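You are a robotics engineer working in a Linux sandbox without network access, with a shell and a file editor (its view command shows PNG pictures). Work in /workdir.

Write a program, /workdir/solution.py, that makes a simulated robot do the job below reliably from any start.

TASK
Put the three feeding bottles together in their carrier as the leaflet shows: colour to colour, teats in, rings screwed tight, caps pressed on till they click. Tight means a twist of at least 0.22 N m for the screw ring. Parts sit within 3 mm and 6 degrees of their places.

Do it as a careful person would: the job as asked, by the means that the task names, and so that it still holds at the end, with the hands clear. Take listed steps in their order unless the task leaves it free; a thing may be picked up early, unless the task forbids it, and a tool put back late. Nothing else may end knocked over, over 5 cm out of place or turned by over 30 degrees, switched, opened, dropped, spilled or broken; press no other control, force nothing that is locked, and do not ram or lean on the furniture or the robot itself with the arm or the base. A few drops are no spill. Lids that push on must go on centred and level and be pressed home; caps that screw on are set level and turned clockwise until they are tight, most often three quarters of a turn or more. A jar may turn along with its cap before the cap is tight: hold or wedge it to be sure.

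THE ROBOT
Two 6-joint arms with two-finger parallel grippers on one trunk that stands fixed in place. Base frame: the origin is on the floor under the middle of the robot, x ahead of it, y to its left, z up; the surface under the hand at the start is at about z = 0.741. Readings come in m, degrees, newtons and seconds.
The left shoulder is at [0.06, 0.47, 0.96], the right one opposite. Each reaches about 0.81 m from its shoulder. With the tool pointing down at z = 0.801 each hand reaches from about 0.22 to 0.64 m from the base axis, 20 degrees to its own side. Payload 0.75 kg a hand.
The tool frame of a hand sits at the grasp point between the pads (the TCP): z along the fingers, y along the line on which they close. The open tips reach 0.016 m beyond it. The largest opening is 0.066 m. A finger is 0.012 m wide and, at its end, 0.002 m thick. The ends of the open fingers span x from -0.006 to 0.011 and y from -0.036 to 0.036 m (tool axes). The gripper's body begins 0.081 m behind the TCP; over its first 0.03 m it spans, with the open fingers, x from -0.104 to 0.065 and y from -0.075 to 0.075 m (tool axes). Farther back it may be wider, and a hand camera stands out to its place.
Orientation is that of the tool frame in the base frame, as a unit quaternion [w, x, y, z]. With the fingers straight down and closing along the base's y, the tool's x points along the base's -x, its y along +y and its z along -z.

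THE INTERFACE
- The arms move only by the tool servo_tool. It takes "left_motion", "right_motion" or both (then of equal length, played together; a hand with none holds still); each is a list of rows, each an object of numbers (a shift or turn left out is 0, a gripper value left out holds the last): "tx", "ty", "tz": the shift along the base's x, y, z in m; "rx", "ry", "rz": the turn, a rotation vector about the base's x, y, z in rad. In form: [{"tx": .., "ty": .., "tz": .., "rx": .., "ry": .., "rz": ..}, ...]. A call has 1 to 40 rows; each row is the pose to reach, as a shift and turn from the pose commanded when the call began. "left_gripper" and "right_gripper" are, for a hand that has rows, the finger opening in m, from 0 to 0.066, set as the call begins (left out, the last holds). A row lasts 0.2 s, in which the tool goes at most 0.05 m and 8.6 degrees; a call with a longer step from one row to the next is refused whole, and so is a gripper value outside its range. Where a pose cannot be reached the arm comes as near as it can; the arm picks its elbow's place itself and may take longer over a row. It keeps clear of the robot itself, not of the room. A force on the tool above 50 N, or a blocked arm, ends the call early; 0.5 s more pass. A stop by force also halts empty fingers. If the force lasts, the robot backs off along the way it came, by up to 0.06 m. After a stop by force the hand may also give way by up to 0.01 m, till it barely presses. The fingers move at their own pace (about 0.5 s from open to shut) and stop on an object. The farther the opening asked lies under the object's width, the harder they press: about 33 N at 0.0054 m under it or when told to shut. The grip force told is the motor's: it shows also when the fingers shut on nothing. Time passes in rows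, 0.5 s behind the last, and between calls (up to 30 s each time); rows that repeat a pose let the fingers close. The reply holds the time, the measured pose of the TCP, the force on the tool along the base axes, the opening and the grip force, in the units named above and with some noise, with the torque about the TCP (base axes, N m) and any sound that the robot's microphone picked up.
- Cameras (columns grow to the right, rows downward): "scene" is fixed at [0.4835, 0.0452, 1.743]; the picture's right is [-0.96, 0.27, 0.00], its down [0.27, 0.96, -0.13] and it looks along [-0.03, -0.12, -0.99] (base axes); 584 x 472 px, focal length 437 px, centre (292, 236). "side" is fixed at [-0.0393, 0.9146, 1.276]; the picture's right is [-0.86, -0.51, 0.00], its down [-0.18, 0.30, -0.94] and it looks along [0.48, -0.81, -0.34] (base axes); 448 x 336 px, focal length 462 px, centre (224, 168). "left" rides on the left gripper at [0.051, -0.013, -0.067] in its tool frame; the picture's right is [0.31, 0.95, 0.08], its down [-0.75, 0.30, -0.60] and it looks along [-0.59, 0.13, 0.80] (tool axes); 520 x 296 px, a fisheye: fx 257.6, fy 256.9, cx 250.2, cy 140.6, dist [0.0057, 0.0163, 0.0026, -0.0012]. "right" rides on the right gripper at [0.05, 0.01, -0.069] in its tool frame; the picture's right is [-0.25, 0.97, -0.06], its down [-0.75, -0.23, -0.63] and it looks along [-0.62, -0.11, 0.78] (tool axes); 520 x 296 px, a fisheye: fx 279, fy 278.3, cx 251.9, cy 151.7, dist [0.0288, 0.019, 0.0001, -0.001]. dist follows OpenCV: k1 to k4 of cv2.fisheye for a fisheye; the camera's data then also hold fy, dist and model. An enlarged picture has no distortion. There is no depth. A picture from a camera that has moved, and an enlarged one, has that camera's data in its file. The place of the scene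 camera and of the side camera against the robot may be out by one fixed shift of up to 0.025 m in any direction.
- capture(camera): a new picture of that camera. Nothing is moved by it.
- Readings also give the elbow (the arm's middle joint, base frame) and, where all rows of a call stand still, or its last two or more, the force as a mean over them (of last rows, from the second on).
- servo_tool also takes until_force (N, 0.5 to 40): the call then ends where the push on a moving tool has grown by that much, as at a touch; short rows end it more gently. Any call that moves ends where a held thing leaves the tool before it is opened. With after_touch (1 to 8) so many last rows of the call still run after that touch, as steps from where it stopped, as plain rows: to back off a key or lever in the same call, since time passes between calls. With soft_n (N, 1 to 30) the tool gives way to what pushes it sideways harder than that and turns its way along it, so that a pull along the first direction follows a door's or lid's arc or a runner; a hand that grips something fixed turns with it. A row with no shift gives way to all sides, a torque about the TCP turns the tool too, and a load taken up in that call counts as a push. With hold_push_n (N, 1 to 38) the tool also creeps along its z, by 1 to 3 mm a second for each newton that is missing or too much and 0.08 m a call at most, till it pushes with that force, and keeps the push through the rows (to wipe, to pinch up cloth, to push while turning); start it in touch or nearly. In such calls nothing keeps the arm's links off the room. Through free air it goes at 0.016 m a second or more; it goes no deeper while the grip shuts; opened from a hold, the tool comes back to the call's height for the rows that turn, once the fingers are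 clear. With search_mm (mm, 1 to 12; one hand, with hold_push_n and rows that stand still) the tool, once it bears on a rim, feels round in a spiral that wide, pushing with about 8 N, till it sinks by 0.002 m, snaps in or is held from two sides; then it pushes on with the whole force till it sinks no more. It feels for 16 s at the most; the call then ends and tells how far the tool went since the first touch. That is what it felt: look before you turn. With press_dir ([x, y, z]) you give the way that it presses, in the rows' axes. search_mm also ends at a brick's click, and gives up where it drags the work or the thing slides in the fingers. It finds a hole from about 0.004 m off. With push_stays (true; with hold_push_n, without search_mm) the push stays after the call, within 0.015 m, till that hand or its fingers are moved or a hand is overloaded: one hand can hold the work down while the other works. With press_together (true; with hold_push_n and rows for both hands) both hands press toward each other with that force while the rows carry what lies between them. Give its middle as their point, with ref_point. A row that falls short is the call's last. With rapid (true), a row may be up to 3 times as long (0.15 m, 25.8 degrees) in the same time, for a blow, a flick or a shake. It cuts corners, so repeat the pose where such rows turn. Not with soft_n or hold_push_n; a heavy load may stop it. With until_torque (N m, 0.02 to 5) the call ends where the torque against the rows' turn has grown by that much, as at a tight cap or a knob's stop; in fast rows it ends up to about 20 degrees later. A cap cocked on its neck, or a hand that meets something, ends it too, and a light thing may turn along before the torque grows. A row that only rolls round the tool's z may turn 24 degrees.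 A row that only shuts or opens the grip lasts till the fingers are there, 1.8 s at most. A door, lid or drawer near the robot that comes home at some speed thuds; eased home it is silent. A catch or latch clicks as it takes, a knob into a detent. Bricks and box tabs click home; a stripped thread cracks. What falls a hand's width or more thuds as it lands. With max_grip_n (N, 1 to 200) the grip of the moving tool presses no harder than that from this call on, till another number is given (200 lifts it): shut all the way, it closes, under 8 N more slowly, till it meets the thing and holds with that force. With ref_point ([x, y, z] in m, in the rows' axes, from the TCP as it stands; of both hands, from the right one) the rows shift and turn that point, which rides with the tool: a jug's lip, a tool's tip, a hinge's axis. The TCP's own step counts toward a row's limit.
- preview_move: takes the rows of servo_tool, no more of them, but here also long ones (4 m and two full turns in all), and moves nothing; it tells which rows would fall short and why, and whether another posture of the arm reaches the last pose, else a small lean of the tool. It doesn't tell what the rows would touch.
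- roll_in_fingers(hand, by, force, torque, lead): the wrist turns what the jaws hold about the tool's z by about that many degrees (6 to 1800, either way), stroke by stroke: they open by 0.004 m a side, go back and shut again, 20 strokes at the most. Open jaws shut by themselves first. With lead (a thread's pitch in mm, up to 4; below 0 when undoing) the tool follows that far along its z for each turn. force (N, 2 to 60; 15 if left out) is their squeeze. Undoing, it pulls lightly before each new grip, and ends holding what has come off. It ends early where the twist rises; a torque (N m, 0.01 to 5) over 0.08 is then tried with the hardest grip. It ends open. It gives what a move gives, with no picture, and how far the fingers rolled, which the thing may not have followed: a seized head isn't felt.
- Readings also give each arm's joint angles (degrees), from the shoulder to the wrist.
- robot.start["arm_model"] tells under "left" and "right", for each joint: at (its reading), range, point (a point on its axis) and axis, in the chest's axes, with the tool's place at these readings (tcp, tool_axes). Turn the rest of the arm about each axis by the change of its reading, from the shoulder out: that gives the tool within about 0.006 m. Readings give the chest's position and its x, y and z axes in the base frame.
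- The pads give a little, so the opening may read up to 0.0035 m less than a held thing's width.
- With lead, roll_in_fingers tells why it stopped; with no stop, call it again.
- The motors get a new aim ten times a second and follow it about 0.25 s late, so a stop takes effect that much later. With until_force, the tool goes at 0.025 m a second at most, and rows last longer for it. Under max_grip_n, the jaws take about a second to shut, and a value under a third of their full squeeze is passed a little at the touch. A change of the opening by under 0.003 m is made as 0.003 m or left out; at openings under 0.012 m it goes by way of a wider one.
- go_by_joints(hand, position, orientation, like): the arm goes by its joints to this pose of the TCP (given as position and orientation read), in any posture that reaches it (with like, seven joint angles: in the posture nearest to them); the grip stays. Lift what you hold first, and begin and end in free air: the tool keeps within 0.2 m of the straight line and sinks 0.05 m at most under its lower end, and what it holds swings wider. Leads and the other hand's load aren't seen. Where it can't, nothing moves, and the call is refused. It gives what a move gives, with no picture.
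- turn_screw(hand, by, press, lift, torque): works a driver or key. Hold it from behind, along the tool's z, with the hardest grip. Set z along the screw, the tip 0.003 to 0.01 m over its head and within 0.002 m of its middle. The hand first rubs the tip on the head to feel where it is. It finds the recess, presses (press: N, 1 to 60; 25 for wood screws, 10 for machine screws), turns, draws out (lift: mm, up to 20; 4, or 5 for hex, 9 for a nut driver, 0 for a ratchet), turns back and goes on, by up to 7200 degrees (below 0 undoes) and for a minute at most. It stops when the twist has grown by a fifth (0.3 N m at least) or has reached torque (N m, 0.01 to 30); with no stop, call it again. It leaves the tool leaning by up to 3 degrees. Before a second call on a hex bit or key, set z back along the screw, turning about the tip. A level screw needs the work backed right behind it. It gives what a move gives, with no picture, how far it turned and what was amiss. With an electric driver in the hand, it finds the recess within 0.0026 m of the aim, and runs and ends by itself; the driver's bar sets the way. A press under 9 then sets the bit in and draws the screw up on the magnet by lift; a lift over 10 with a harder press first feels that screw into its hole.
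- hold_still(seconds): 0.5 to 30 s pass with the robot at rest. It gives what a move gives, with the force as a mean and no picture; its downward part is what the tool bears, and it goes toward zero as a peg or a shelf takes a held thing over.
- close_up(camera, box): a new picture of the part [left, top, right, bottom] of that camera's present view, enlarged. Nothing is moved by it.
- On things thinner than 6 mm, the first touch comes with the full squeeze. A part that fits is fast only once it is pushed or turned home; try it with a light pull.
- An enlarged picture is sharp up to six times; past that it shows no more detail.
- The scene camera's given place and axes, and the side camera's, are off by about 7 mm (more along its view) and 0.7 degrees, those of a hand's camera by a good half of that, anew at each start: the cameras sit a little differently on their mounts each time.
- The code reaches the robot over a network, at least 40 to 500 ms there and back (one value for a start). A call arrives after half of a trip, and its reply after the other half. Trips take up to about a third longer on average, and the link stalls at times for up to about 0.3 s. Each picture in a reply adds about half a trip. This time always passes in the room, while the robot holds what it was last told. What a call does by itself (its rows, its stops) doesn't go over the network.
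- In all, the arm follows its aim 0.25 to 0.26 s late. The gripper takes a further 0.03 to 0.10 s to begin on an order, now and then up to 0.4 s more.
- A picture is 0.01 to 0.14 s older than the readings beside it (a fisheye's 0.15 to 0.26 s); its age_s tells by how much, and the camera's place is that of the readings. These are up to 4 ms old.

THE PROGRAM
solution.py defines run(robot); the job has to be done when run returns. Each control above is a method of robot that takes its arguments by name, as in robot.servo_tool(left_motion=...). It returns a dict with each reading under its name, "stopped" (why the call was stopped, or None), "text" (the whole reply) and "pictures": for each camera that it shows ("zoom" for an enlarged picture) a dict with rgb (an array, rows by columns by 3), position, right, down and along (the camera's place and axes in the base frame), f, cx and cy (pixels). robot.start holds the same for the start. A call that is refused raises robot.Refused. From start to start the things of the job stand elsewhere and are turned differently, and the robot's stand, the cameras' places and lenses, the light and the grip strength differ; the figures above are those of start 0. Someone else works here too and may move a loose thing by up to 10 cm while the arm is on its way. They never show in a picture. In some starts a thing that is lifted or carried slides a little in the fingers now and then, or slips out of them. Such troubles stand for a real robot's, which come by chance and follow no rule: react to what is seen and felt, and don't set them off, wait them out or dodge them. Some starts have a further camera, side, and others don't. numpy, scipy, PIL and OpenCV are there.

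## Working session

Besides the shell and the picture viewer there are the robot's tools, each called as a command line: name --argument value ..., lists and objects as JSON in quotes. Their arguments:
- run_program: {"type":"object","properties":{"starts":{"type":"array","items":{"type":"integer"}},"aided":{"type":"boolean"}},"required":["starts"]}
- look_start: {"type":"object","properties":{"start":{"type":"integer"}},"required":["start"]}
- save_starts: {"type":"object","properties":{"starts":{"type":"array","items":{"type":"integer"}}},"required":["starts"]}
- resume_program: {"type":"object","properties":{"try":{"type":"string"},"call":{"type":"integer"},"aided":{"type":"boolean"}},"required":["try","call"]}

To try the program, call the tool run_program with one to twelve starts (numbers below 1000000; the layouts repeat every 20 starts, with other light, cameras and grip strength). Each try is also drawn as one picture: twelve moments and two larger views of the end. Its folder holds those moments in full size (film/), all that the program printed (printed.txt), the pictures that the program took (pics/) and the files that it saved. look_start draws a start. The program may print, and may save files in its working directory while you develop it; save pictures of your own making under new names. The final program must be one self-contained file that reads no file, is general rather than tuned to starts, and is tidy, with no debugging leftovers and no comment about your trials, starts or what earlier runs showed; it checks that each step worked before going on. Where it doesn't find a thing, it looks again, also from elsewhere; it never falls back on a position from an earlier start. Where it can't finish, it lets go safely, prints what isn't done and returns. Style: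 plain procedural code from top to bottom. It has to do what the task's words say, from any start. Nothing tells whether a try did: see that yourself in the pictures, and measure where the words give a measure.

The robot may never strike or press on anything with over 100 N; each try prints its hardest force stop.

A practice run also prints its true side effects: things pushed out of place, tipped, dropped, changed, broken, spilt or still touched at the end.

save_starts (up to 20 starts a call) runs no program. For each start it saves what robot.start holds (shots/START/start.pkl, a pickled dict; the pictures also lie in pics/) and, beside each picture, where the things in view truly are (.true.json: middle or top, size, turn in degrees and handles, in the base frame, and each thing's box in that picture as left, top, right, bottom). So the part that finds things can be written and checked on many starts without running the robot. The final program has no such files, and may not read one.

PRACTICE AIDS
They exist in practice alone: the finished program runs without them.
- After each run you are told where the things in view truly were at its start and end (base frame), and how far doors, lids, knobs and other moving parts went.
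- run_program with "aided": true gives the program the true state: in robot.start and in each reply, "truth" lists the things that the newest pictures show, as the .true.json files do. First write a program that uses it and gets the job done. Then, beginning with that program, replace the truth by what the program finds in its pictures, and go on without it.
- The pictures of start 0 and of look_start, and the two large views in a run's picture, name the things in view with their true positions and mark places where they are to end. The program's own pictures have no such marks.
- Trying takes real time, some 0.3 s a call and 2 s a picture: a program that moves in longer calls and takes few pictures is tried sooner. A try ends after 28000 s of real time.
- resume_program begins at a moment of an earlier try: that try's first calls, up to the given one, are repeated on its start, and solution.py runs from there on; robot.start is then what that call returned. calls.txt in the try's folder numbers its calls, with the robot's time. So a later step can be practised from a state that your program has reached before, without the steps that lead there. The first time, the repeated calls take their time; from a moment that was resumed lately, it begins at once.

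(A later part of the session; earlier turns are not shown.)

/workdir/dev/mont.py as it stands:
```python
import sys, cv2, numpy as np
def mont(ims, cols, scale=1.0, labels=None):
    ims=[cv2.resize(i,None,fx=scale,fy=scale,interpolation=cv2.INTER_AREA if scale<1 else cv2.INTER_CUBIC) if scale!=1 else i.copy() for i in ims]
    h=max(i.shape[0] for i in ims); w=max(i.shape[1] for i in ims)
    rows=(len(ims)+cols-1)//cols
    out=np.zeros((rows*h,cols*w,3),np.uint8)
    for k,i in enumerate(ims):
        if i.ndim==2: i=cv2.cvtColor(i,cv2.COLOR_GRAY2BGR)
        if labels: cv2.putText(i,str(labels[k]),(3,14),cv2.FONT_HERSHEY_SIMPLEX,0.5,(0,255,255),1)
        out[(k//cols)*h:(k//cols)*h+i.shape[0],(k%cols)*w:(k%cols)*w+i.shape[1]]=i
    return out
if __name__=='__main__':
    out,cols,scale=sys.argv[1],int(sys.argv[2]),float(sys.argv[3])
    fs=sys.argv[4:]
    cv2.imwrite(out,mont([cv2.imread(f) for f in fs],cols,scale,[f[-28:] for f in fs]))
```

```bash
cd /workdir && sed -n 55,210p src/p2_shapes.py; cat src/p3_fit.py; sed -n 1,40p src/p4_survey.py
```

```text
    "cap": make_shape(
        [(0, 24.7), (19, 24.3), (29.8, 21), (36, 12.9), (38, 1.5)], (0.3, 0.7),
        marks=[(loop(7.1, 24.7), (0.5, -1.5), 0), (loop(0, 22)[::-1], (-1, 0), 0)]),
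    "finger": make_shape([(0, 1, 0.2), (97, 17.6, 0.2)], (-1, 0), stretch=2),
    "fingertip": make_shape([(0, 1, 0.05), (35, 7, 0.05)], (-1, 0), stretch=2, cut_off=True),
}


def make_thing(kind, colour, pose, pocket=None):
    """A part belongs in or over the pocket of some colour, and is aboard once it has been let go there."""
    return Record(identity=object(), kind=kind, colour=colour, shape=SHAPES[kind], pose=pose,
                  pocket=pocket, tumbled=False, aboard=False, turned=0.0, twists=[0.0], done=False)


def copy_of(thing, pose):
    return Record(**{**vars(thing), "identity": object(), "pose": pose})


def name_of(thing):
    return f"{thing.pocket} {thing.kind}" if thing.pocket else thing.kind


def resting(job, thing, attitudes):
    """The poses in which a thing, in these attitudes, just touches the table."""
    return shift(-job.size * apply(attitudes, thing.shape.starts).min(-2) * Z) @ attitudes


def set_poses(things, poses):
    for thing, pose in zip(things, poses):
        thing.pose = pose


def point_of(job, thing, height):
    """The point of a thing's axis at this height of its shape."""
    return thing.pose[:3, 3] + job.size * height * thing.pose[:3, 2]


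def middle_of(job, thing):
    return point_of(job, thing, thing.shape.height / 2)


def distance_to_thing(job, thing, points):
    """About how far points are outside a thing; below zero inside it."""
    shape = thing.shape
    x, y, z = np.moveaxis(apply(inv(thing.pose), points), -1, 0) / job.size
    corner = np.interp(z, shape.heights, shape.corners)
    flat = np.interp(z, shape.heights, shape.halves) - corner
    sideways = np.hypot(np.maximum(abs(x) - flat - shape.stretch, 0), np.maximum(abs(y) - flat, 0)) - corner
    return job.size * np.maximum(sideways, np.maximum(-z, z - shape.height))


def fingers(job, tool, gap, kind="finger"):
    """A hand's two fingers as things; their poses skew the shape into a finger's wedge."""
    wedges = [[[1.615, 0, -0.076, 3.4 * MM], [0, -1, 0.2685 * side, (gap / 2 + MM) * side],
               [0, 0, -1, 15.6 * MM], [0, 0, 0, 1]] for side in (1, -1)]
    return [make_thing(kind, "white", tool @ wedge / [job.size, job.size, job.size, 1]) for wedge in wedges]


# ---------------------------------------------------------------- pictures

def make_view(job, picture, arm=None):
    rgb = picture["rgb"]
    view = Record(
        rgb=rgb, lab=cv2.cvtColor(np.float32(rgb) / 255, cv2.COLOR_RGB2Lab), extent=np.array(rgb.shape[1::-1]),
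        focus=np.array([picture["f"], picture.get("fy", picture["f"])]),
        centre=np.array([picture["cx"], picture["cy"]]) - 0.5, bend=picture.get("dist"),
        told=told_camera_pose(picture), arm=arm, slack=np.zeros(6), sightings=[])
    if arm:
        view.joints, view.gap = joints_now(job, arm), gap_now(job, arm)
    view.pose = camera_pose(job, view)
    return view


def camera_in_tool(arm):
    return twist(arm.errors[9:]) @ arm.mount


def camera_pose(job, view):
    if view.arm:
        return true_pose(view.arm, view.joints) @ camera_in_tool(view.arm) @ twist(view.slack)
    return shift(ROUGH_BASE + job.scene_errors[:3] + view.told[:3, 3]) @ turn(job.scene_errors[3:]) \
        @ shift(-view.told[:3, 3]) @ view.told


def hand_view(job, arm):
    arm.last_view = make_view(job, job.robot.capture(camera=arm.side)["pictures"][arm.side], arm)
    return arm.last_view


def pixels(view, points, pose=np.eye(4)):
    """Where points, moved by the pose or by each of several poses, lie in the picture."""
    local = apply(inv(view.pose) @ pose, points)
    if view.bend is None:
        gain = 1 / local[..., 2]
    else:
        aside = np.hypot(local[..., 0], local[..., 1]) + 1e-12
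        angle = np.arctan2(aside, local[..., 2])
        gain = angle * np.polyval([*view.bend[::-1], 1], np.minimum(angle ** 2, 2.5)) / aside
    return view.centre + view.focus * gain[..., None] * local[..., :2]


def in_picture(view, spots):
    return ((spots > 3) & (spots < view.extent - 4)).all(-1)


def sample(image, spots):
    """An image's values at rows of pixel positions."""
    return cv2.remap(image, spots.astype(np.float32), None, cv2.INTER_LINEAR, borderMode=cv2.BORDER_REPLICATE)


def unblocked(job, points, rays, things):
    """Which of the rays from the points pass all the things."""
    free = np.ones(len(points), bool)
    for thing in things:
        reach = job.size * np.hypot(thing.shape.radius, thing.shape.height / 2) + 2 * MM
        towards = middle_of(job, thing) - points
        along = dot(towards, rays)
        near = free & (along + reach > 2 * MM) & (dot(towards, towards) - along ** 2 < reach ** 2)
        if near.any():
            way = np.geomspace(np.maximum(along[near] - reach, 1.5 * MM), along[near] + reach, 24)
            distances = distance_to_thing(job, thing, points[near] + way[..., None] * rays[near])
            free[near] = distances.min(0) > (1 * MM if thing.kind == "finger" else -0.7 * MM)
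    return free


def outline(job, view, thing, things, count=100):
    """Evenly spread points of the edges that a thing shows, with the direction to their inside in the picture."""
    shape = thing.shape
    towards = (inv(thing.pose) @ view.pose)[:3, 3] / job.size - shape.starts
    left, right = (towards * shape.lefts).sum(1) > 0, (towards * shape.rights).sum(1) > 0
    pieces = [(shape.starts[left > right], shape.ends[left > right], shape.contrast, 0),
              (shape.ends[right > left], shape.starts[right > left], shape.contrast, 0)]
    pieces += [(points, np.roll(points, -1, 0), contrast, tint) for points, contrast, tint in shape.marks
               if points[0, 2] > 0 or towards[0, 2] < 0]
    starts, ends, contrasts = np.concatenate([
        np.broadcast_arrays(first, second, light * LIGHT + own * TINTS[thing.colour] + tint)
        for first, second, (light, own), tint in pieces], 1)
    spans = pixels(view, job.size * ends, thing.pose) - pixels(view, job.size * starts, thing.pose)
    lengths = norm(spans, axis=1) + 1e-9
    places = np.interp((np.arange(count) + 0.5) / count, np.r_[0, np.cumsum(lengths)] / lengths.sum(),
                       np.arange(len(lengths) + 1))
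    edge = places.astype(int)
    points = starts[edge] + (places - edge)[:, None] * (ends - starts)[edge]
    marked = edge >= (left != right).sum()
    placed = apply(thing.pose, job.size * points)
    rays = unit(view.pose[:3, 3] - placed)
    distinct = marked | unblocked(job, placed, -rays, [thing])
    seen = distinct & in_picture(view, pixels(view, placed))
    seen[seen] = unblocked(job, placed[seen], rays[seen], things)
    inward = spans[:, ::-1] * [1, -1] / lengths[:, None]
    return Record(thing=thing, points=points[seen], inward=inward[edge[seen]], contrasts=contrasts[edge[seen]],
                  marked=marked[seen], share=seen.sum() / max(distinct.sum(), 1), spacing=lengths.sum() / count)


# ---------------------------------------------------------------- fitting shapes to pictures

# Shares of an outline that lie on the picture's edges.
FAIR_SUPPORT, SURE_SUPPORT, GOOD_SUPPORT, CERTAIN_SUPPORT = 0.35, 0.5, 0.6, 0.7
LEAST_SUPPORT = {"carrier": 0.4, "bottle": 0.35, "teat": 0.38, "ring": 0.5, "cap": 0.42}
GROWTH = np.repeat([[0], [0], [1]], 3, axis=0)


def edge_strength(steps, contrasts):
    """How much colour steps across an edge look like the contrast expected there."""
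    return np.maximum(dot(steps, contrasts.astype(np.float32)) + 0.55 * np.sqrt(dot(steps, steps)), 0)


def slopes_of(view, width):
    """The picture's colour steps to the right and downward, blurred to this width."""
    blurred = cv2.GaussianBlur(view.lab, (0, 0), width)
    return [cv2.Sobel(blurred, -1, *order, scale=0.3 * width) for order in ((1, 0), (0, 1))]


def likeness(job, view, line, poses, slopes):
    """For each pose, the sum over an outline's points of how clear an edge (0 to 1) runs along there."""
    spots = pixels(view, job.size * line.points, poses)
    rightward, downward = (sample(slope, spots) for slope in slopes)
    right, down = line.inward.T[..., None].astype(np.float32)
    across, along = rightward * right + downward * down, rightward * down - downward * right
    strength = edge_strength(across, line.contrasts)
    clarity = strength / (strength + 12) * dot(across, across) / (dot(across, across) + 4 * dot(along, along) + 1e-6)
    return np.where(in_picture(view, spots), clarity, 0.2).sum(-1)


def find_edges(job, view, line, reach):
    """Notes the picture's edge next to each point of an outline, how clear it is, and how many points lie on one."""
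    spots = pixels(view, job.size * line.points, line.thing.pose)
    offsets = np.arange(-reach - 1.5, reach + 1.6, 0.5)
    across = spots[:, None] + offsets[:, None] * line.inward[:, None]
    along = line.inward[:, None, ::-1] * [1, -1]
    colours = np.array([sample(view.lab, across + aside * along) for aside in (-1.5, 0, 1.5)])
    steps = (colours[:, :, 4:] + colours[:, :, 3:-1] - colours[:, :, 1:-3] - colours[:, :, :-4]).mean(0) / 3
    strength = edge_strength(steps, line.contrasts[:, None])
    before, here, after, offsets = strength[:, :-2], strength[:, 1:-1], strength[:, 2:], offsets[3:-3]
    askew = norm(colours[2] - colours[0], axis=-1)[:, 3:-3] / 3 / (norm(steps, axis=-1)[:, 1:-1] + 1e-6)
    peaks = np.where((here > before) & (here >= after), here, 0)
    aligned = 1 / (1 + (np.minimum(askew, 9) / 0.4) ** 4)
    exact = offsets + (peaks > 0) * (before - after) / np.minimum(before + after - 2 * here, -1e-6) / 4
    best = np.arange(len(spots)), (peaks * aligned * np.exp(-(offsets / (0.7 * reach)) ** 2)).argmax(1)
    line.found = spots + exact[best][:, None] * line.inward
    line.clarity = aligned[best] * peaks[best] ** 2 / (peaks[best] ** 2 + 6)
    hits = line.clarity * np.exp(-(exact[best] / (2.5 * edge_doubt(view, line))) ** 2)
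    line.support = np.prod([hits[part].mean() ** part.mean() for part in (line.marked, ~line.marked) if part.any()])


def edge_doubt(view, line):
    """By how many pixels a true edge may lie off the shape's outline."""
    return 0.45 + 0.25 * MM * view.focus[0] / norm(line.thing.pose[:3, 3] - view.pose[:3, 3])


def edge_flow(job, view, line, frame, spread):
    """How far an outline's points move inward in the picture for each of the spread's twists in a frame."""
    nudged = frame @ twist(1e-5 * np.vstack([spread.T, 0 * spread.T[0]])) @ inv(frame) @ line.thing.pose
    spots = pixels(view, job.size * line.points, nudged)
    return dot(spots[:-1] - spots[-1], line.inward).T / 1e-5


def edge_misses(job, view, line, leeway):
    """How far inward the found edges lie from an outline, and what weight each deserves."""
    misses = ((line.found - pixels(view, job.size * line.points, line.thing.pose)) * line.inward).sum(1)
    doubt = edge_doubt(view, line)
    weights = line.clarity / (1 + (misses / (leeway * doubt)) ** 2) ** 2
    return misses, weights * min(line.spacing, 5) / 25 / doubt ** 2


def outlines(job, view, things, count):
    hiding = things + [other for other in job.things if other not in things]
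    if view.arm and things[0].kind != "fingertip":
        hiding += fingers(job, view.pose @ inv(camera_in_tool(view.arm)), view.gap)
    lines = [outline(job, view, thing, hiding, count * (1 + len(thing.shape.marks) // 3)) for thing in things]
    return [line for line in lines if line.share > 0.12]


def shows(job, view, thing):
    return any(line.share > 0.2 for line in outlines(job, view, [thing], 40))


def fit(job, view, things, frame, spread):
    """Moves the things together onto their edges in the picture and returns their outlines there.
    The spread's columns are the likely twists in the frame."""
    starts, unity = [inv(frame) @ thing.pose for thing in things], np.eye(len(spread.T))

    def put(amount):
        for thing, start in zip(things, starts):
            thing.pose = frame @ twist(spread @ amount) @ start

    lines = outlines(job, view, things, max(16, 48 // len(things)))
    if not lines:
        return []
    flow = np.vstack([edge_flow(job, view, line, frame, spread) for line in lines])
    stiffness = flow.T @ flow / len(flow)
    span, best = 1.5 * np.sqrt(np.trace(stiffness)), 0 * unity[:1]
    while span > 2:
        scatter = np.linalg.cholesky(inv(unity / 1.5 + stiffness / span ** 2))
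        count = int(np.clip(40 * span, 200, 2000))
        jumps = job.chance.normal(size=(count, len(unity))) @ scatter.T
        tries = np.vstack([best, job.chance.choice(best, count) + jumps])
        slopes = slopes_of(view, np.clip(span / 5, 1.2, 6))
        motions = frame @ twist(tries @ spread.T) @ inv(frame)
        scores = sum(likeness(job, view, line, motions @ line.thing.pose, slopes) for line in lines)
        best = tries[np.argsort(0.002 * (tries ** 2).sum(1) - scores / len(flow))[:8]]
        span = min(span / 2, 12)
    amount = best[0]
    put(amount)
    for reach in (5, 3):
        lines = outlines(job, view, things, 80)
        for line in lines:
            find_edges(job, view, line, reach)
            line.flow = edge_flow(job, view, line, frame @ twist(spread @ amount), spread)
        for leeway in (1.5 * reach, reach, 0.7 * reach):
            matrix, pull = unity.copy(), -amount
            for line in lines:
                misses, weights = edge_misses(job, view, line, leeway)
                matrix += line.flow.T * weights @ line.flow
                pull += line.flow.T * weights @ misses
            amount = amount + np.linalg.solve(matrix, pull)
            put(amount)
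    for line in lines:
        find_edges(job, view, line, 3)
    return lines


def support_of(lines):
    """The share of the outlines' points that lie on edges of the picture."""
    return sum(line.support * len(line.points) for line in lines) / max(sum(len(line.points) for line in lines), 15)


def spread_of(doubt):
    return np.diag(doubt * np.repeat([MM, DEG, 0.01], 3)[:len(doubt)])


def refit(job, view, things, frame, *doubts):
    """Fits things together within ever wider doubts (mm, degrees and percent of stretch, in the frame) until they
    fit well; a further fit has to be clearly better to count. Returns their support."""
    starts = poses = [thing.pose for thing in things]
    support = 0.1
    for doubt in doubts:
        set_poses(things, starts)
        lines = fit(job, view, things, frame, spread_of(doubt))
        note_fit(job, view, things, lines, frame, starts[0])  #D
        if support_of(lines) > support + 0.1:
            support, poses = support_of(lines), [thing.pose for thing in things]
        if support > GOOD_SUPPORT:
            break
    set_poses(things, poses)
    return support


# ---------------------------------------------------------------- the table as the scene camera sees it

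CELL = 5 * MM
CELLS = np.stack(np.meshgrid(np.arange(0, 1, CELL), np.arange(-1, 1, CELL), [0], indexing="ij"), -1)[:, :, 0]
STAND_EDGE = np.array([0.185, 0, 0.82])
TRAY_FLOOR = 4 * MM
PLAIN = {"teat": "yellow"}
ALL_ROUND = turn(Z, np.arange(0, 360, 15) * DEG)
STANDING = {"tray": turn(Z, np.arange(0, 180, 6) * DEG), "carrier": turn(Z, np.arange(0, 360, 8) * DEG),
            "bottle": ALL_ROUND[:6:2], "teat": ALL_ROUND[:1], "ring": ALL_ROUND[:1], "cap": ALL_ROUND[:1]}
# The leans at which a part that has tumbled may come to rest.
TUMBLED_LEANS = {"bottle": [90], "teat": [50, 115], "ring": [90, 180], "cap": [100, 130, 180]}


def smoothed(mask, operation, diameter):
    disc = cv2.getStructuringElement(cv2.MORPH_ELLIPSE, (round(diameter / CELL) | 1,) * 2)
    return cv2.morphologyEx(mask.astype(np.uint8), operation, disc) > 0


def at_cells(layer, points):
    rows, columns, _ = np.moveaxis(np.round((points - CELLS[0, 0]) / CELL).astype(int), -1, 0)
    return layer[rows.clip(0, layer.shape[0] - 1), columns.clip(0, layer.shape[1] - 1)]


def patch_areas(mask):
    """For each cell of a mask, the area of the patch that it belongs to."""
    _, labels = cv2.connectedComponents(mask.astype(np.uint8))
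    return mask * np.bincount(labels.ravel())[labels] * CELL ** 2


def distance_to_feet(job, things, points):
    """How far points, seen from above, are outside the nearest of some things that stand on the table."""
    return np.min([np.ones(points.shape[:-1]),
                   *(distance_to_thing(job, thing, points * [1, 1, 0] + 6 * MM * Z) for thing in things)], axis=0)


def floor_at(job, points):
    return TRAY_FLOOR * (distance_to_feet(job, job.trays, points) < 0)
```

```bash
cd /workdir && ls runs/053_start436/pics | grep png | head -80 | tr '\n' ' '; grep -n -A45 "==== pink cap" runs/053_start436/out.txt | head -90 | cut -c1-200
```

```text
000_left.png 000_right.png 000_scene.png 000_side.png 004_scene.png 005_zoom.png 006_zoom.png 007_zoom.png 011_scene.png 012_zoom.png 013_zoom.png 014_zoom.png 018_scene.png 019_zoom.png 020_zoom.png 021_zoom.png 025_scene.png 026_zoom.png 027_zoom.png 028_zoom.png 031_right.png 034_right.png 037_right.png 039_right.png 042_right.png 045_right.png 048_right.png 051_right.png 054_scene.png 055_zoom.png 056_zoom.png 057_zoom.png 058_zoom.png 062_scene.png 063_zoom.png 064_zoom.png 065_zoom.png 066_zoom.png 070_scene.png 071_zoom.png 072_zoom.png 073_zoom.png 074_zoom.png 078_scene.png 079_zoom.png 080_zoom.png 081_zoom.png 082_zoom.png 085_right.png 087_right.png 090_right.png 092_right.png 096_right.png 098_right.png 1000_right.png 1002_right.png 1004_right.png 1006_right.png 1011_scene.png 1012_zoom.png 1013_zoom.png 1014_zoom.png 1015_zoom.png 1018_scene.png 1019_zoom.png 101_right.png 1020_zoom.png 1021_zoom.png 1022_zoom.png 1025_scene.png 1026_zoom.png 1027_zoom.png 1028_zoom.png 1029_zoom.png 1030_zoom.png 1033_scene.png 1034_zoom.png 1035_zoom.png 1036_zoom.png 1037_zoom.png 467:==== pink cap call 700 t 1500
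468-      attitudes [(0.14, 103, 131), (0.14, 84, -137), (0.1, 119, 134), (0.1, 100, 90), (0.1, 100, 60), (0.1, 100, 30)]
469-   grasp right cost 3.65 tilt 15 strain 0.00 crowd 0.31 site 18 hold 69 [-35.  24. 121.  27.  34.  80.]
470-    #710 fit cap sup 0.19 share 0.81 d[-5.6 -3.3  0.   1.6 -1.7  0.8] E[87.9 39.   1.4] tilt 0/86
471-    #710 fit cap sup 0.20 share 0.81 d[-9.2 -0.2 -1.2  0.9 -0.8  1.6] E[84.3 42.1  0.2] tilt 0/85
472-    #710 fit cap sup 0.22 share 0.81 d[-8.4  0.4  0.4  2.2 -3.1  1.6] E[85.  42.7  1.8] tilt 0/87
473-Setback: the pink cap isn't where it was
474-     at call 710
475-   tray 0.93#0 0.70#2 next 0.00    #720 fit carrier+ sup 0.79 share 0.65 d[ 0.1 -0.   0.   0.   0.  -0. ] E[-25.  -29.8  -0.8] tilt 0/0 yaw 4
476- c 0.93 c 0.87   cap 0.57#39 next 0.46 missing []
477:==== pink cap call 720 t 1551
478-      attitudes [(0.44, 121, 139), (0.41, 127, 142), (0.4, 124, 139), (0.35, 119, 145), (0.33, 118, -66), (0.32, 122, -80)]
479-   grasp right cost 11.70 tilt 52 strain 0.00 crowd 1.78 site 11 hold 69 [ -15.   34.  122. -125.   36.  146.]
480-    #728 fit cap sup 0.06 share 0.80 d[ 2.4  1.8 -0.  -0.3  0.7  3.1] E[193.1   3.2   1.5] tilt 0/121
481-    #728 fit cap sup 0.49 share 0.80 d[ 16.8 -18.2  15.3   0.6  -0.6  -1.3] E[207.5 -16.8  16.8] tilt 0/121
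482-    #728 fit cap sup 0.33 share 0.81 d[ 12.3 -10.8  16.5  -0.  -16.7 -14.2] E[203.   -9.4  18. ] tilt 0/131
483-    #730 fit cap sup 0.53 share 0.80 d[ 2.5 -0.9 -0.7  0.4 -0.1 -3.8] E[210.  -17.7  16.1] tilt 0/121
484-    #730 fit cap sup 0.53 share 0.80 d[ 14.1 -13.1  -2.3  -0.7  -2.2  -1.7] E[221.5 -29.9  14.5] tilt 0/123
485-    #730 fit cap sup 0.63 share 0.81 d[ 12.3  -9.3  -1.1  -0.6 -10.1  -4.5] E[219.7 -26.1  15.7] tilt 0/128
486-      [732]  off[ 1.4  0.3  1.5 -0.4 -0.   0. ] F[-5.  2.  4.] T-0.08 g65.8
487-      gap 0.0 force 0
488-Setback: the fingers shut to 0 mm at the pink cap
489-     at call 733
490-      travel lack 0.116
491-   tray 0.94#0 0.72#1 next 0.00    #743 fit carrier+ sup 0.79 share 0.65 d[-0. -0.  0.  0.  0. -0.] E[-25.  -29.9  -0.8] tilt 0/0 yaw 4
492- c 0.91 c 0.87   cap  next 0.47 missing [('cap', 'pink')]
493-   tray 0.94#0 0.77#1 next 0.00   cap  next 0.48 missing [('cap', 'pink')]
494-   tray 0.93#0 next 0.39   cap  next 0.46 missing [('cap', 'pink')]
495-   tray 0.93#0 0.67#3 next 0.34   cap 0.56#38 next 0.51 missing []
496:==== pink cap call 764 t 1677
497-      attitudes [(0.28, 124, -37), (0.28, 117, -40), (0.27, 120, -41), (0.26, 145, -78), (0.26, 121, -51), (0.25, 119, -54)]
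498-   grasp right cost 24.80 tilt 56 strain 0.00 crowd 3.89 site 18 hold 180 [ -25.   40.  109. -154.   27.  148.]
499-    #772 fit cap sup 0.07 share 0.84 d[ 4.1  2.5  0.7  0.   1.1 -2.6] E[264.7 -56.3   7.7] tilt 0/125
500-    #772 fit cap sup 0.42 share 0.84 d[ 14.7 -17.8  11.1   1.5   1.9   0.2] E[275.3 -76.6  18.1] tilt 0/126
501-    #772 fit cap sup 0.29 share 0.84 d[  1.9  -3.5  10.4  -2.2  13.2 -12.7] E[262.5 -62.3  17.4] tilt 0/131
502-Setback: the pink cap isn't where it was
503-     at call 772
504-   tray 0.93#0 0.72#1 next 0.00    #781 fit carrier+ sup 0.78 share 0.65 d[-0. -0.  0.  0.  0.  0.] E[-25.  -29.9  -0.8] tilt 0/0 yaw 4
505- c 0.89 c 0.87   cap  next 0.48 missing [('cap', 'pink')]
506-   tray 0.94#0 0.77#1 next 0.00   cap  next 0.47 missing [('cap', 'pink')]
507-   tray 0.93#0 next 0.40   cap  next 0.51 missing [('cap', 'pink')]
508-   tray 0.93#0 0.70#1 next 0.35   cap  next 0.53 missing [('cap', 'pink')]
509-   cap  next 0.48 missing [('cap', 'pink')]
510-   cap 0.50#2 next 0.44 missing []
511:==== pink cap call 806 t 1811
512-      attitudes [(0.28, 129, 45), (0.27, 129, 45), (0.26, 130, 45), (0.24, 133, 43), (0.18, 103, 44), (0.17, 100, 44)]
513-   grasp right cost 3.27 tilt 11 strain 0.00 crowd 0.01 site 18 hold 120 [-12.  23. 122.  -5.  46. 132.]
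514-    #814 fit cap sup 0.35 share 0.86 d[-2.1 -3.7  0.3  4.8 -4.7  0.4] E[ 64.3 133.8  -3.7] tilt 0/123
515-    #814 fit cap sup 0.34 share 0.86 d[-0.9 -3.8  1.9  4.7 -4.6  0.1] E[ 65.5 133.7  -2.1] tilt 0/123
516-    #814 fit cap sup 0.38 share 0.86 d[-1.9 -2.2  2.9  5.6 -5.   0.7] E[ 64.5 135.3  -1.1] tilt 0/122
517-Setback: the pink cap isn't where it was
518-     at call 814
519-   tray 0.94#0 0.69#1 next 0.36    #823 fit carrier+ sup 0.78 share 0.65 d[ 0. -0.  0.  0.  0.  0.] E[-25.  -29.8  -0.8] tilt 0/0 yaw 4
520- c 0.92 c 0.86   cap  next 0.47 missing [('cap', 'pink')]
521-   tray 0.94#0 0.77#1 next 0.00   cap  next 0.48 missing [('cap', 'pink')]
522-   tray 0.93#0 next 0.40   cap  next 0.45 missing [('cap', 'pink')]
523-   tray 0.93#0 0.67#2 next 0.35   cap  next 0.48 missing [('cap', 'pink')]
524-   cap  next 0.45 missing [('cap', 'pink')]
525-   cap  next 0.41 missing [('cap', 'pink')]
526-   cap  next 0.51 missing [('cap', 'pink')]
527-   cap  next 0.46 missing [('cap', 'pink')]
528-   cap 0.57#29 next 0.53 missing []
529:==== pink cap call 854 t 1958
530-      attitudes [(0.19, 105, -123), (0.18, 107, -121), (0.18, 105, -123), (0.18, 105, -123), (0.15, 134, 38), (0.1, 104, -126)]
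531-   grasp right cost 3.69 tilt 19 strain 0.00 crowd 0.05 site 11 hold 120 [ 23.  41.  84. -19.  64. -19.]
532-    #862 fit cap sup 0.40 share 0.86 d[ 3.2  4.5  0.1 -2.5  1.8 -1. ] E[210.8 332.1   9.2] tilt 0/102
533-    #862 fit cap sup 0.39 share 0.85 d[-0.9  9.3 -6.3 -2.   1.4 -0.1] E[206.7 336.9   2.9] tilt 0/103
534-    #862 fit cap sup 0.33 share 0.81 d[ 4.7  3.6 -0.3 -2.3  2.  -0.8] E[212.3 331.2   8.8] tilt 0/102
535-Setback: the pink cap isn't where it was
536-     at call 862
537-   tray 0.93#0 0.71#1 next 0.00    #871 fit carrier+ sup 0.78 share 0.65 d[ 0.  0.  0.  0.  0. -0.] E[-25.  -29.9  -0.8] tilt 0/0 yaw 4
538- c 0.91 c 0.86   cap  next 0.48 missing [('cap', 'pink')]
539-   tray 0.94#0 0.77#1 next 0.00   cap  next 0.48 missing [('cap', 'pink')]
540-   tray 0.93#0 next 0.39   cap  next 0.45 missing [('cap', 'pink')]
541-   tray 0.93#0 0.68#2 next 0.35   cap  next 0.47 missing [('cap', 'pink')]
542-   cap  next 0.44 missing [('cap', 'pink')]
543-   cap  next 0.47 missing [('cap', 'pink')]
544-   cap  next 0.39 missing [('cap', 'pink')]
545-   cap  next 0.40 missing [('cap', 'pink')]
546-   cap  next 0.45 missing [('cap', 'pink')]
547-   cap 0.53#34 next 0.46 missing []
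548:==== pink cap call 903 t 2113
549-      attitudes [(0.3, 123, 143), (0.3, 121, 143), (0.28, 116, 141), (0.27, 125, 144), (0.26, 122, 143), (0.25, 124, 142)]
550-   grasp right cost 3.98 tilt 55 strain 0.00 crowd 0.13 site 11 hold 69 [ 28.  52.  81. -69.  59. 114.]
551-    #911 fit cap sup 0.11 share 0.81 d[ 2.3 -0.6  0.6  0.8  0.7 -0.5] E[304.8 324.9  -2.1] tilt 0/122
552-    #911 fit cap sup 0.31 share 0.71 d[ -1.3  13.9 -16.7  -0.1  -1.1  -0.9] E[301.2 339.4 -19.4] tilt 0/124
553-    #911 fit cap sup 0.04 share 0.81 d[ -4.    8.9  -3.5 -16.3 -16.7   3.1] E[298.5 334.5  -6.3] tilt 0/146
554-Setback: the pink cap isn't where it was
555-     at call 911
556-   tray 0.94#0 0.71#1 next 0.00    #919 fit carrier+ sup 0.78 share 0.65 d[ 0. -0.  0.  0.  0.  0.] E[-25.  -29.8  -0.8] tilt 0/0 yaw 4
```

```bash
cd /workdir && P=runs/053_start436/pics; python3 dev/mont.py v/a.png 2 1.3 $P/000_scene.png $P/004_scene.png $P/005_zoom.png $P/006_zoom.png $P/007_zoom.png $P/000_side.png
```

```text
(no output)
```

View /workdir/v/a.png

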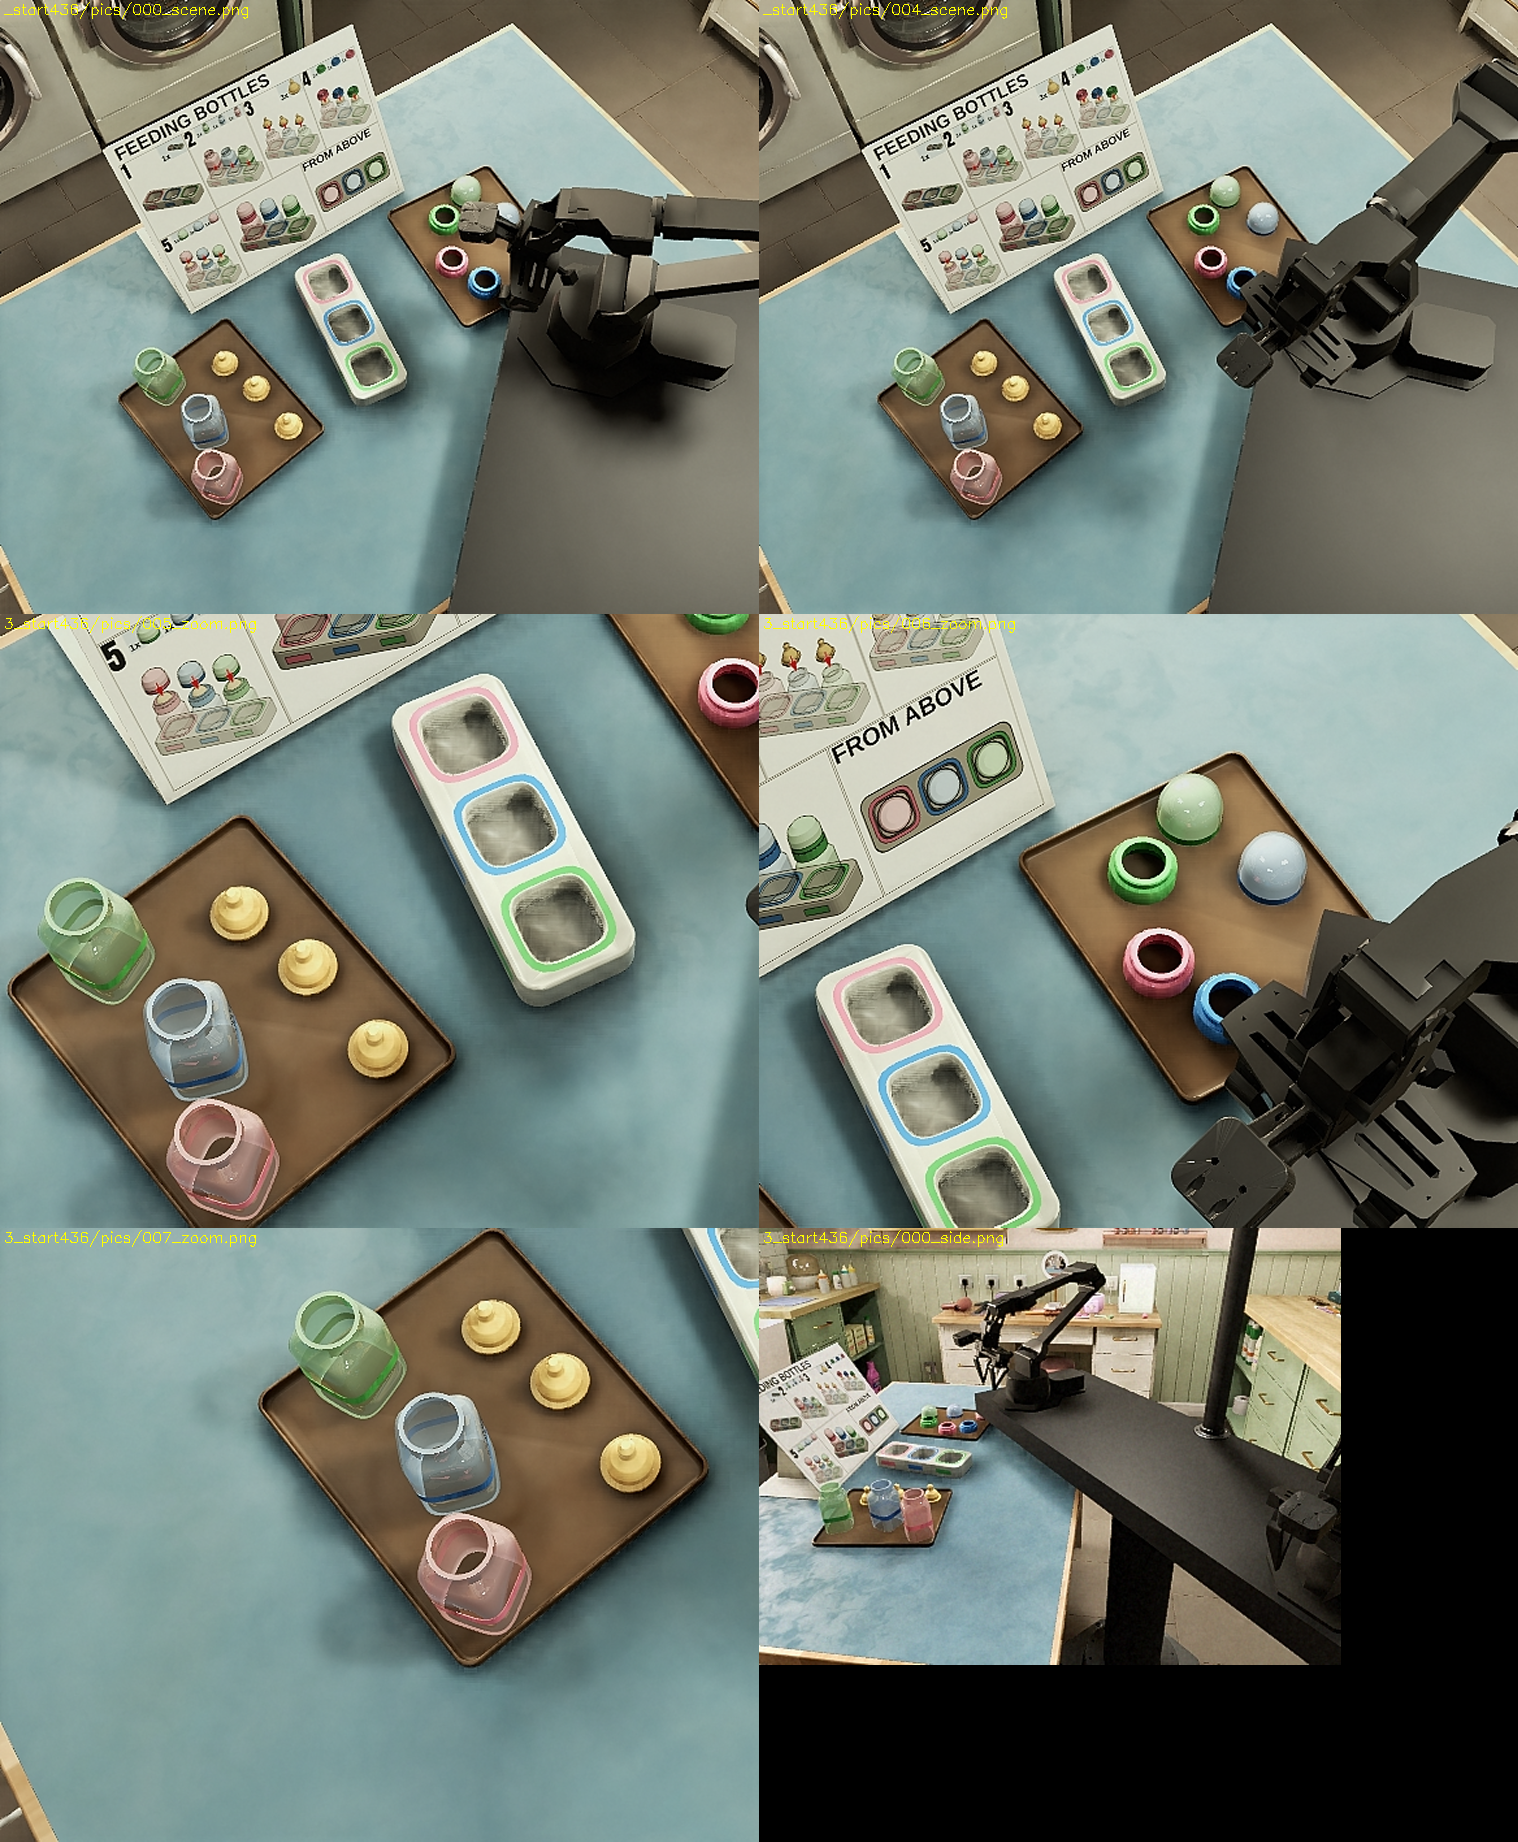

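```bash
cd /workdir && P=runs/053_start436/pics; python3 dev/mont.py v/a.png 3 1.0 $P/031_right.png $P/034_right.png $P/037_right.png $P/039_right.png $P/042_right.png $P/045_right.png $P/048_right.png $P/051_right.png $P/085_right.png $P/000_right.png; cat dev/h.py; ls runs/053_start436/*.json runs/053_start436/pics/000*
```

```text
import sys,pickle,glob,time,os
sys.path.insert(0,'/workdir/dev')
from mont import mont
_src=''.join(open(f).read() for f in sorted(glob.glob('/workdir/src/p*.py'))); open('/tmp/all.py','w').write(_src)
exec(compile(_src,'/tmp/all.py','exec'))
np.set_printoptions(precision=2,suppress=True,linewidth=220)
KIND={'bottle carrier':'carrier','feeding bottle':'bottle','bottle teat':'teat','screw ring':'ring','teat cap':'cap'}
def load(name):
    d=glob.glob('/workdir/runs/'+name)[0]
    if os.path.exists(d+'/log.pkl'): return pickle.load(open(d+'/log.pkl','rb'))
    f=open(d+'/log.pk','rb'); L=[]
    while f.peek(1): L.append(pickle.load(f))
    return L
def shots(L):
    """(index, camera, picture, last reading)"""
    last=L[0][2]
    for i,(n,kw,r) in enumerate(L):
        if n in('capture','close_up'):
            (cam,pic),=r['pictures'].items(); yield i,cam,pic,last
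        elif 'left_position' in r: last=r
def dots(view,sets,k=2,im=None):
    if im is None: im=cv2.resize((view.rgb[...,::-1]).astype(np.uint8),None,fx=k,fy=k,interpolation=cv2.INTER_CUBIC)
    for P,col in sets:
        for p in P:
            if abs(p).max()<3000: cv2.circle(im,tuple(int(x) for x in np.round(((p+.5)*k-.5)*16)),18,col,-1,cv2.LINE_AA,4)
    return im
def fake_job(L):
    S=list(shots(L)); z=iter([s for s in S if s[1]=='zoom'])
    robot=Record(capture=lambda camera:{'pictures':{'scene':S[0][2]}},close_up=lambda camera,box:{'pictures':{'zoom':next(z)[2]}})
    job=Record(size=1.0,errors=np.zeros(36),scene_errors=np.zeros(6),robot=robot,things=[],chance=np.random.default_rng(0),reading=L[0][2],arms=[make_arm(L[0][2],h) for h in('left','right')])
    link(job); return job
def link(job): job.arms[0].errors,job.arms[1].errors,job.scene_errors=np.split(job.errors,[15,30])
def fake_survey(job):
    whole,views=scene_views(job); busy=CELLS[job.table.busy]
    d=np.array([norm((pixels(v,busy)-v.extent/2)/v.extent,axis=1) for v in views]).argmin(0)
    for k,v in enumerate(views): v.cells=busy[d==k]
    for k in('ring','carrier','teat','bottle','cap'):
        f=search(job,views,[make_thing(k,c,None) for c in dict(teat=['yellow']*3,carrier=['white']).get(k,COLOURS)],STANDING[k],dict(ring=.05,carrier=.02).get(k,.012))
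        if k in('ring','carrier'): job.size*=np.mean([p.larger for p in f])
    return whole,views
BGR=dict(brown=(0,255,255),pink=(255,0,255),blue=(255,0,0),green=(0,160,0),yellow=(0,0,255),white=(0,0,0))
def overlay(job,v,k=1.5,things=None): return dots(v,[(pixels(v,job.size*l.points,l.thing.pose),BGR[l.thing.colour]) for l in outlines(job,v,things or job.things,50)],k)
STARTS=(100,101,102,103,104,105,106,107,108,109,110,16)
def note_fit(*a): pass
def note_move(*a): pass
def true_of(*a): return ''
def job_at(run,n):
    job,_=pickle.load(open(glob.glob('/workdir/runs/'+run)[0]+'/job%03d.pkl'%n,'rb')); link(job)
    for t in [job.carrier,*job.parts]: t.shape=SHAPES[t.kind]
    return job
runs/053_start436/pics/000_left.json
runs/053_start436/pics/000_left.png
runs/053_start436/pics/000_right.json
runs/053_start436/pics/000_right.png
runs/053_start436/pics/000_scene.json
runs/053_start436/pics/000_scene.png
runs/053_start436/pics/000_side.json
runs/053_start436/pics/000_side.pngls: cannot access 'runs/053_start436/*.json': No such file or directory
```

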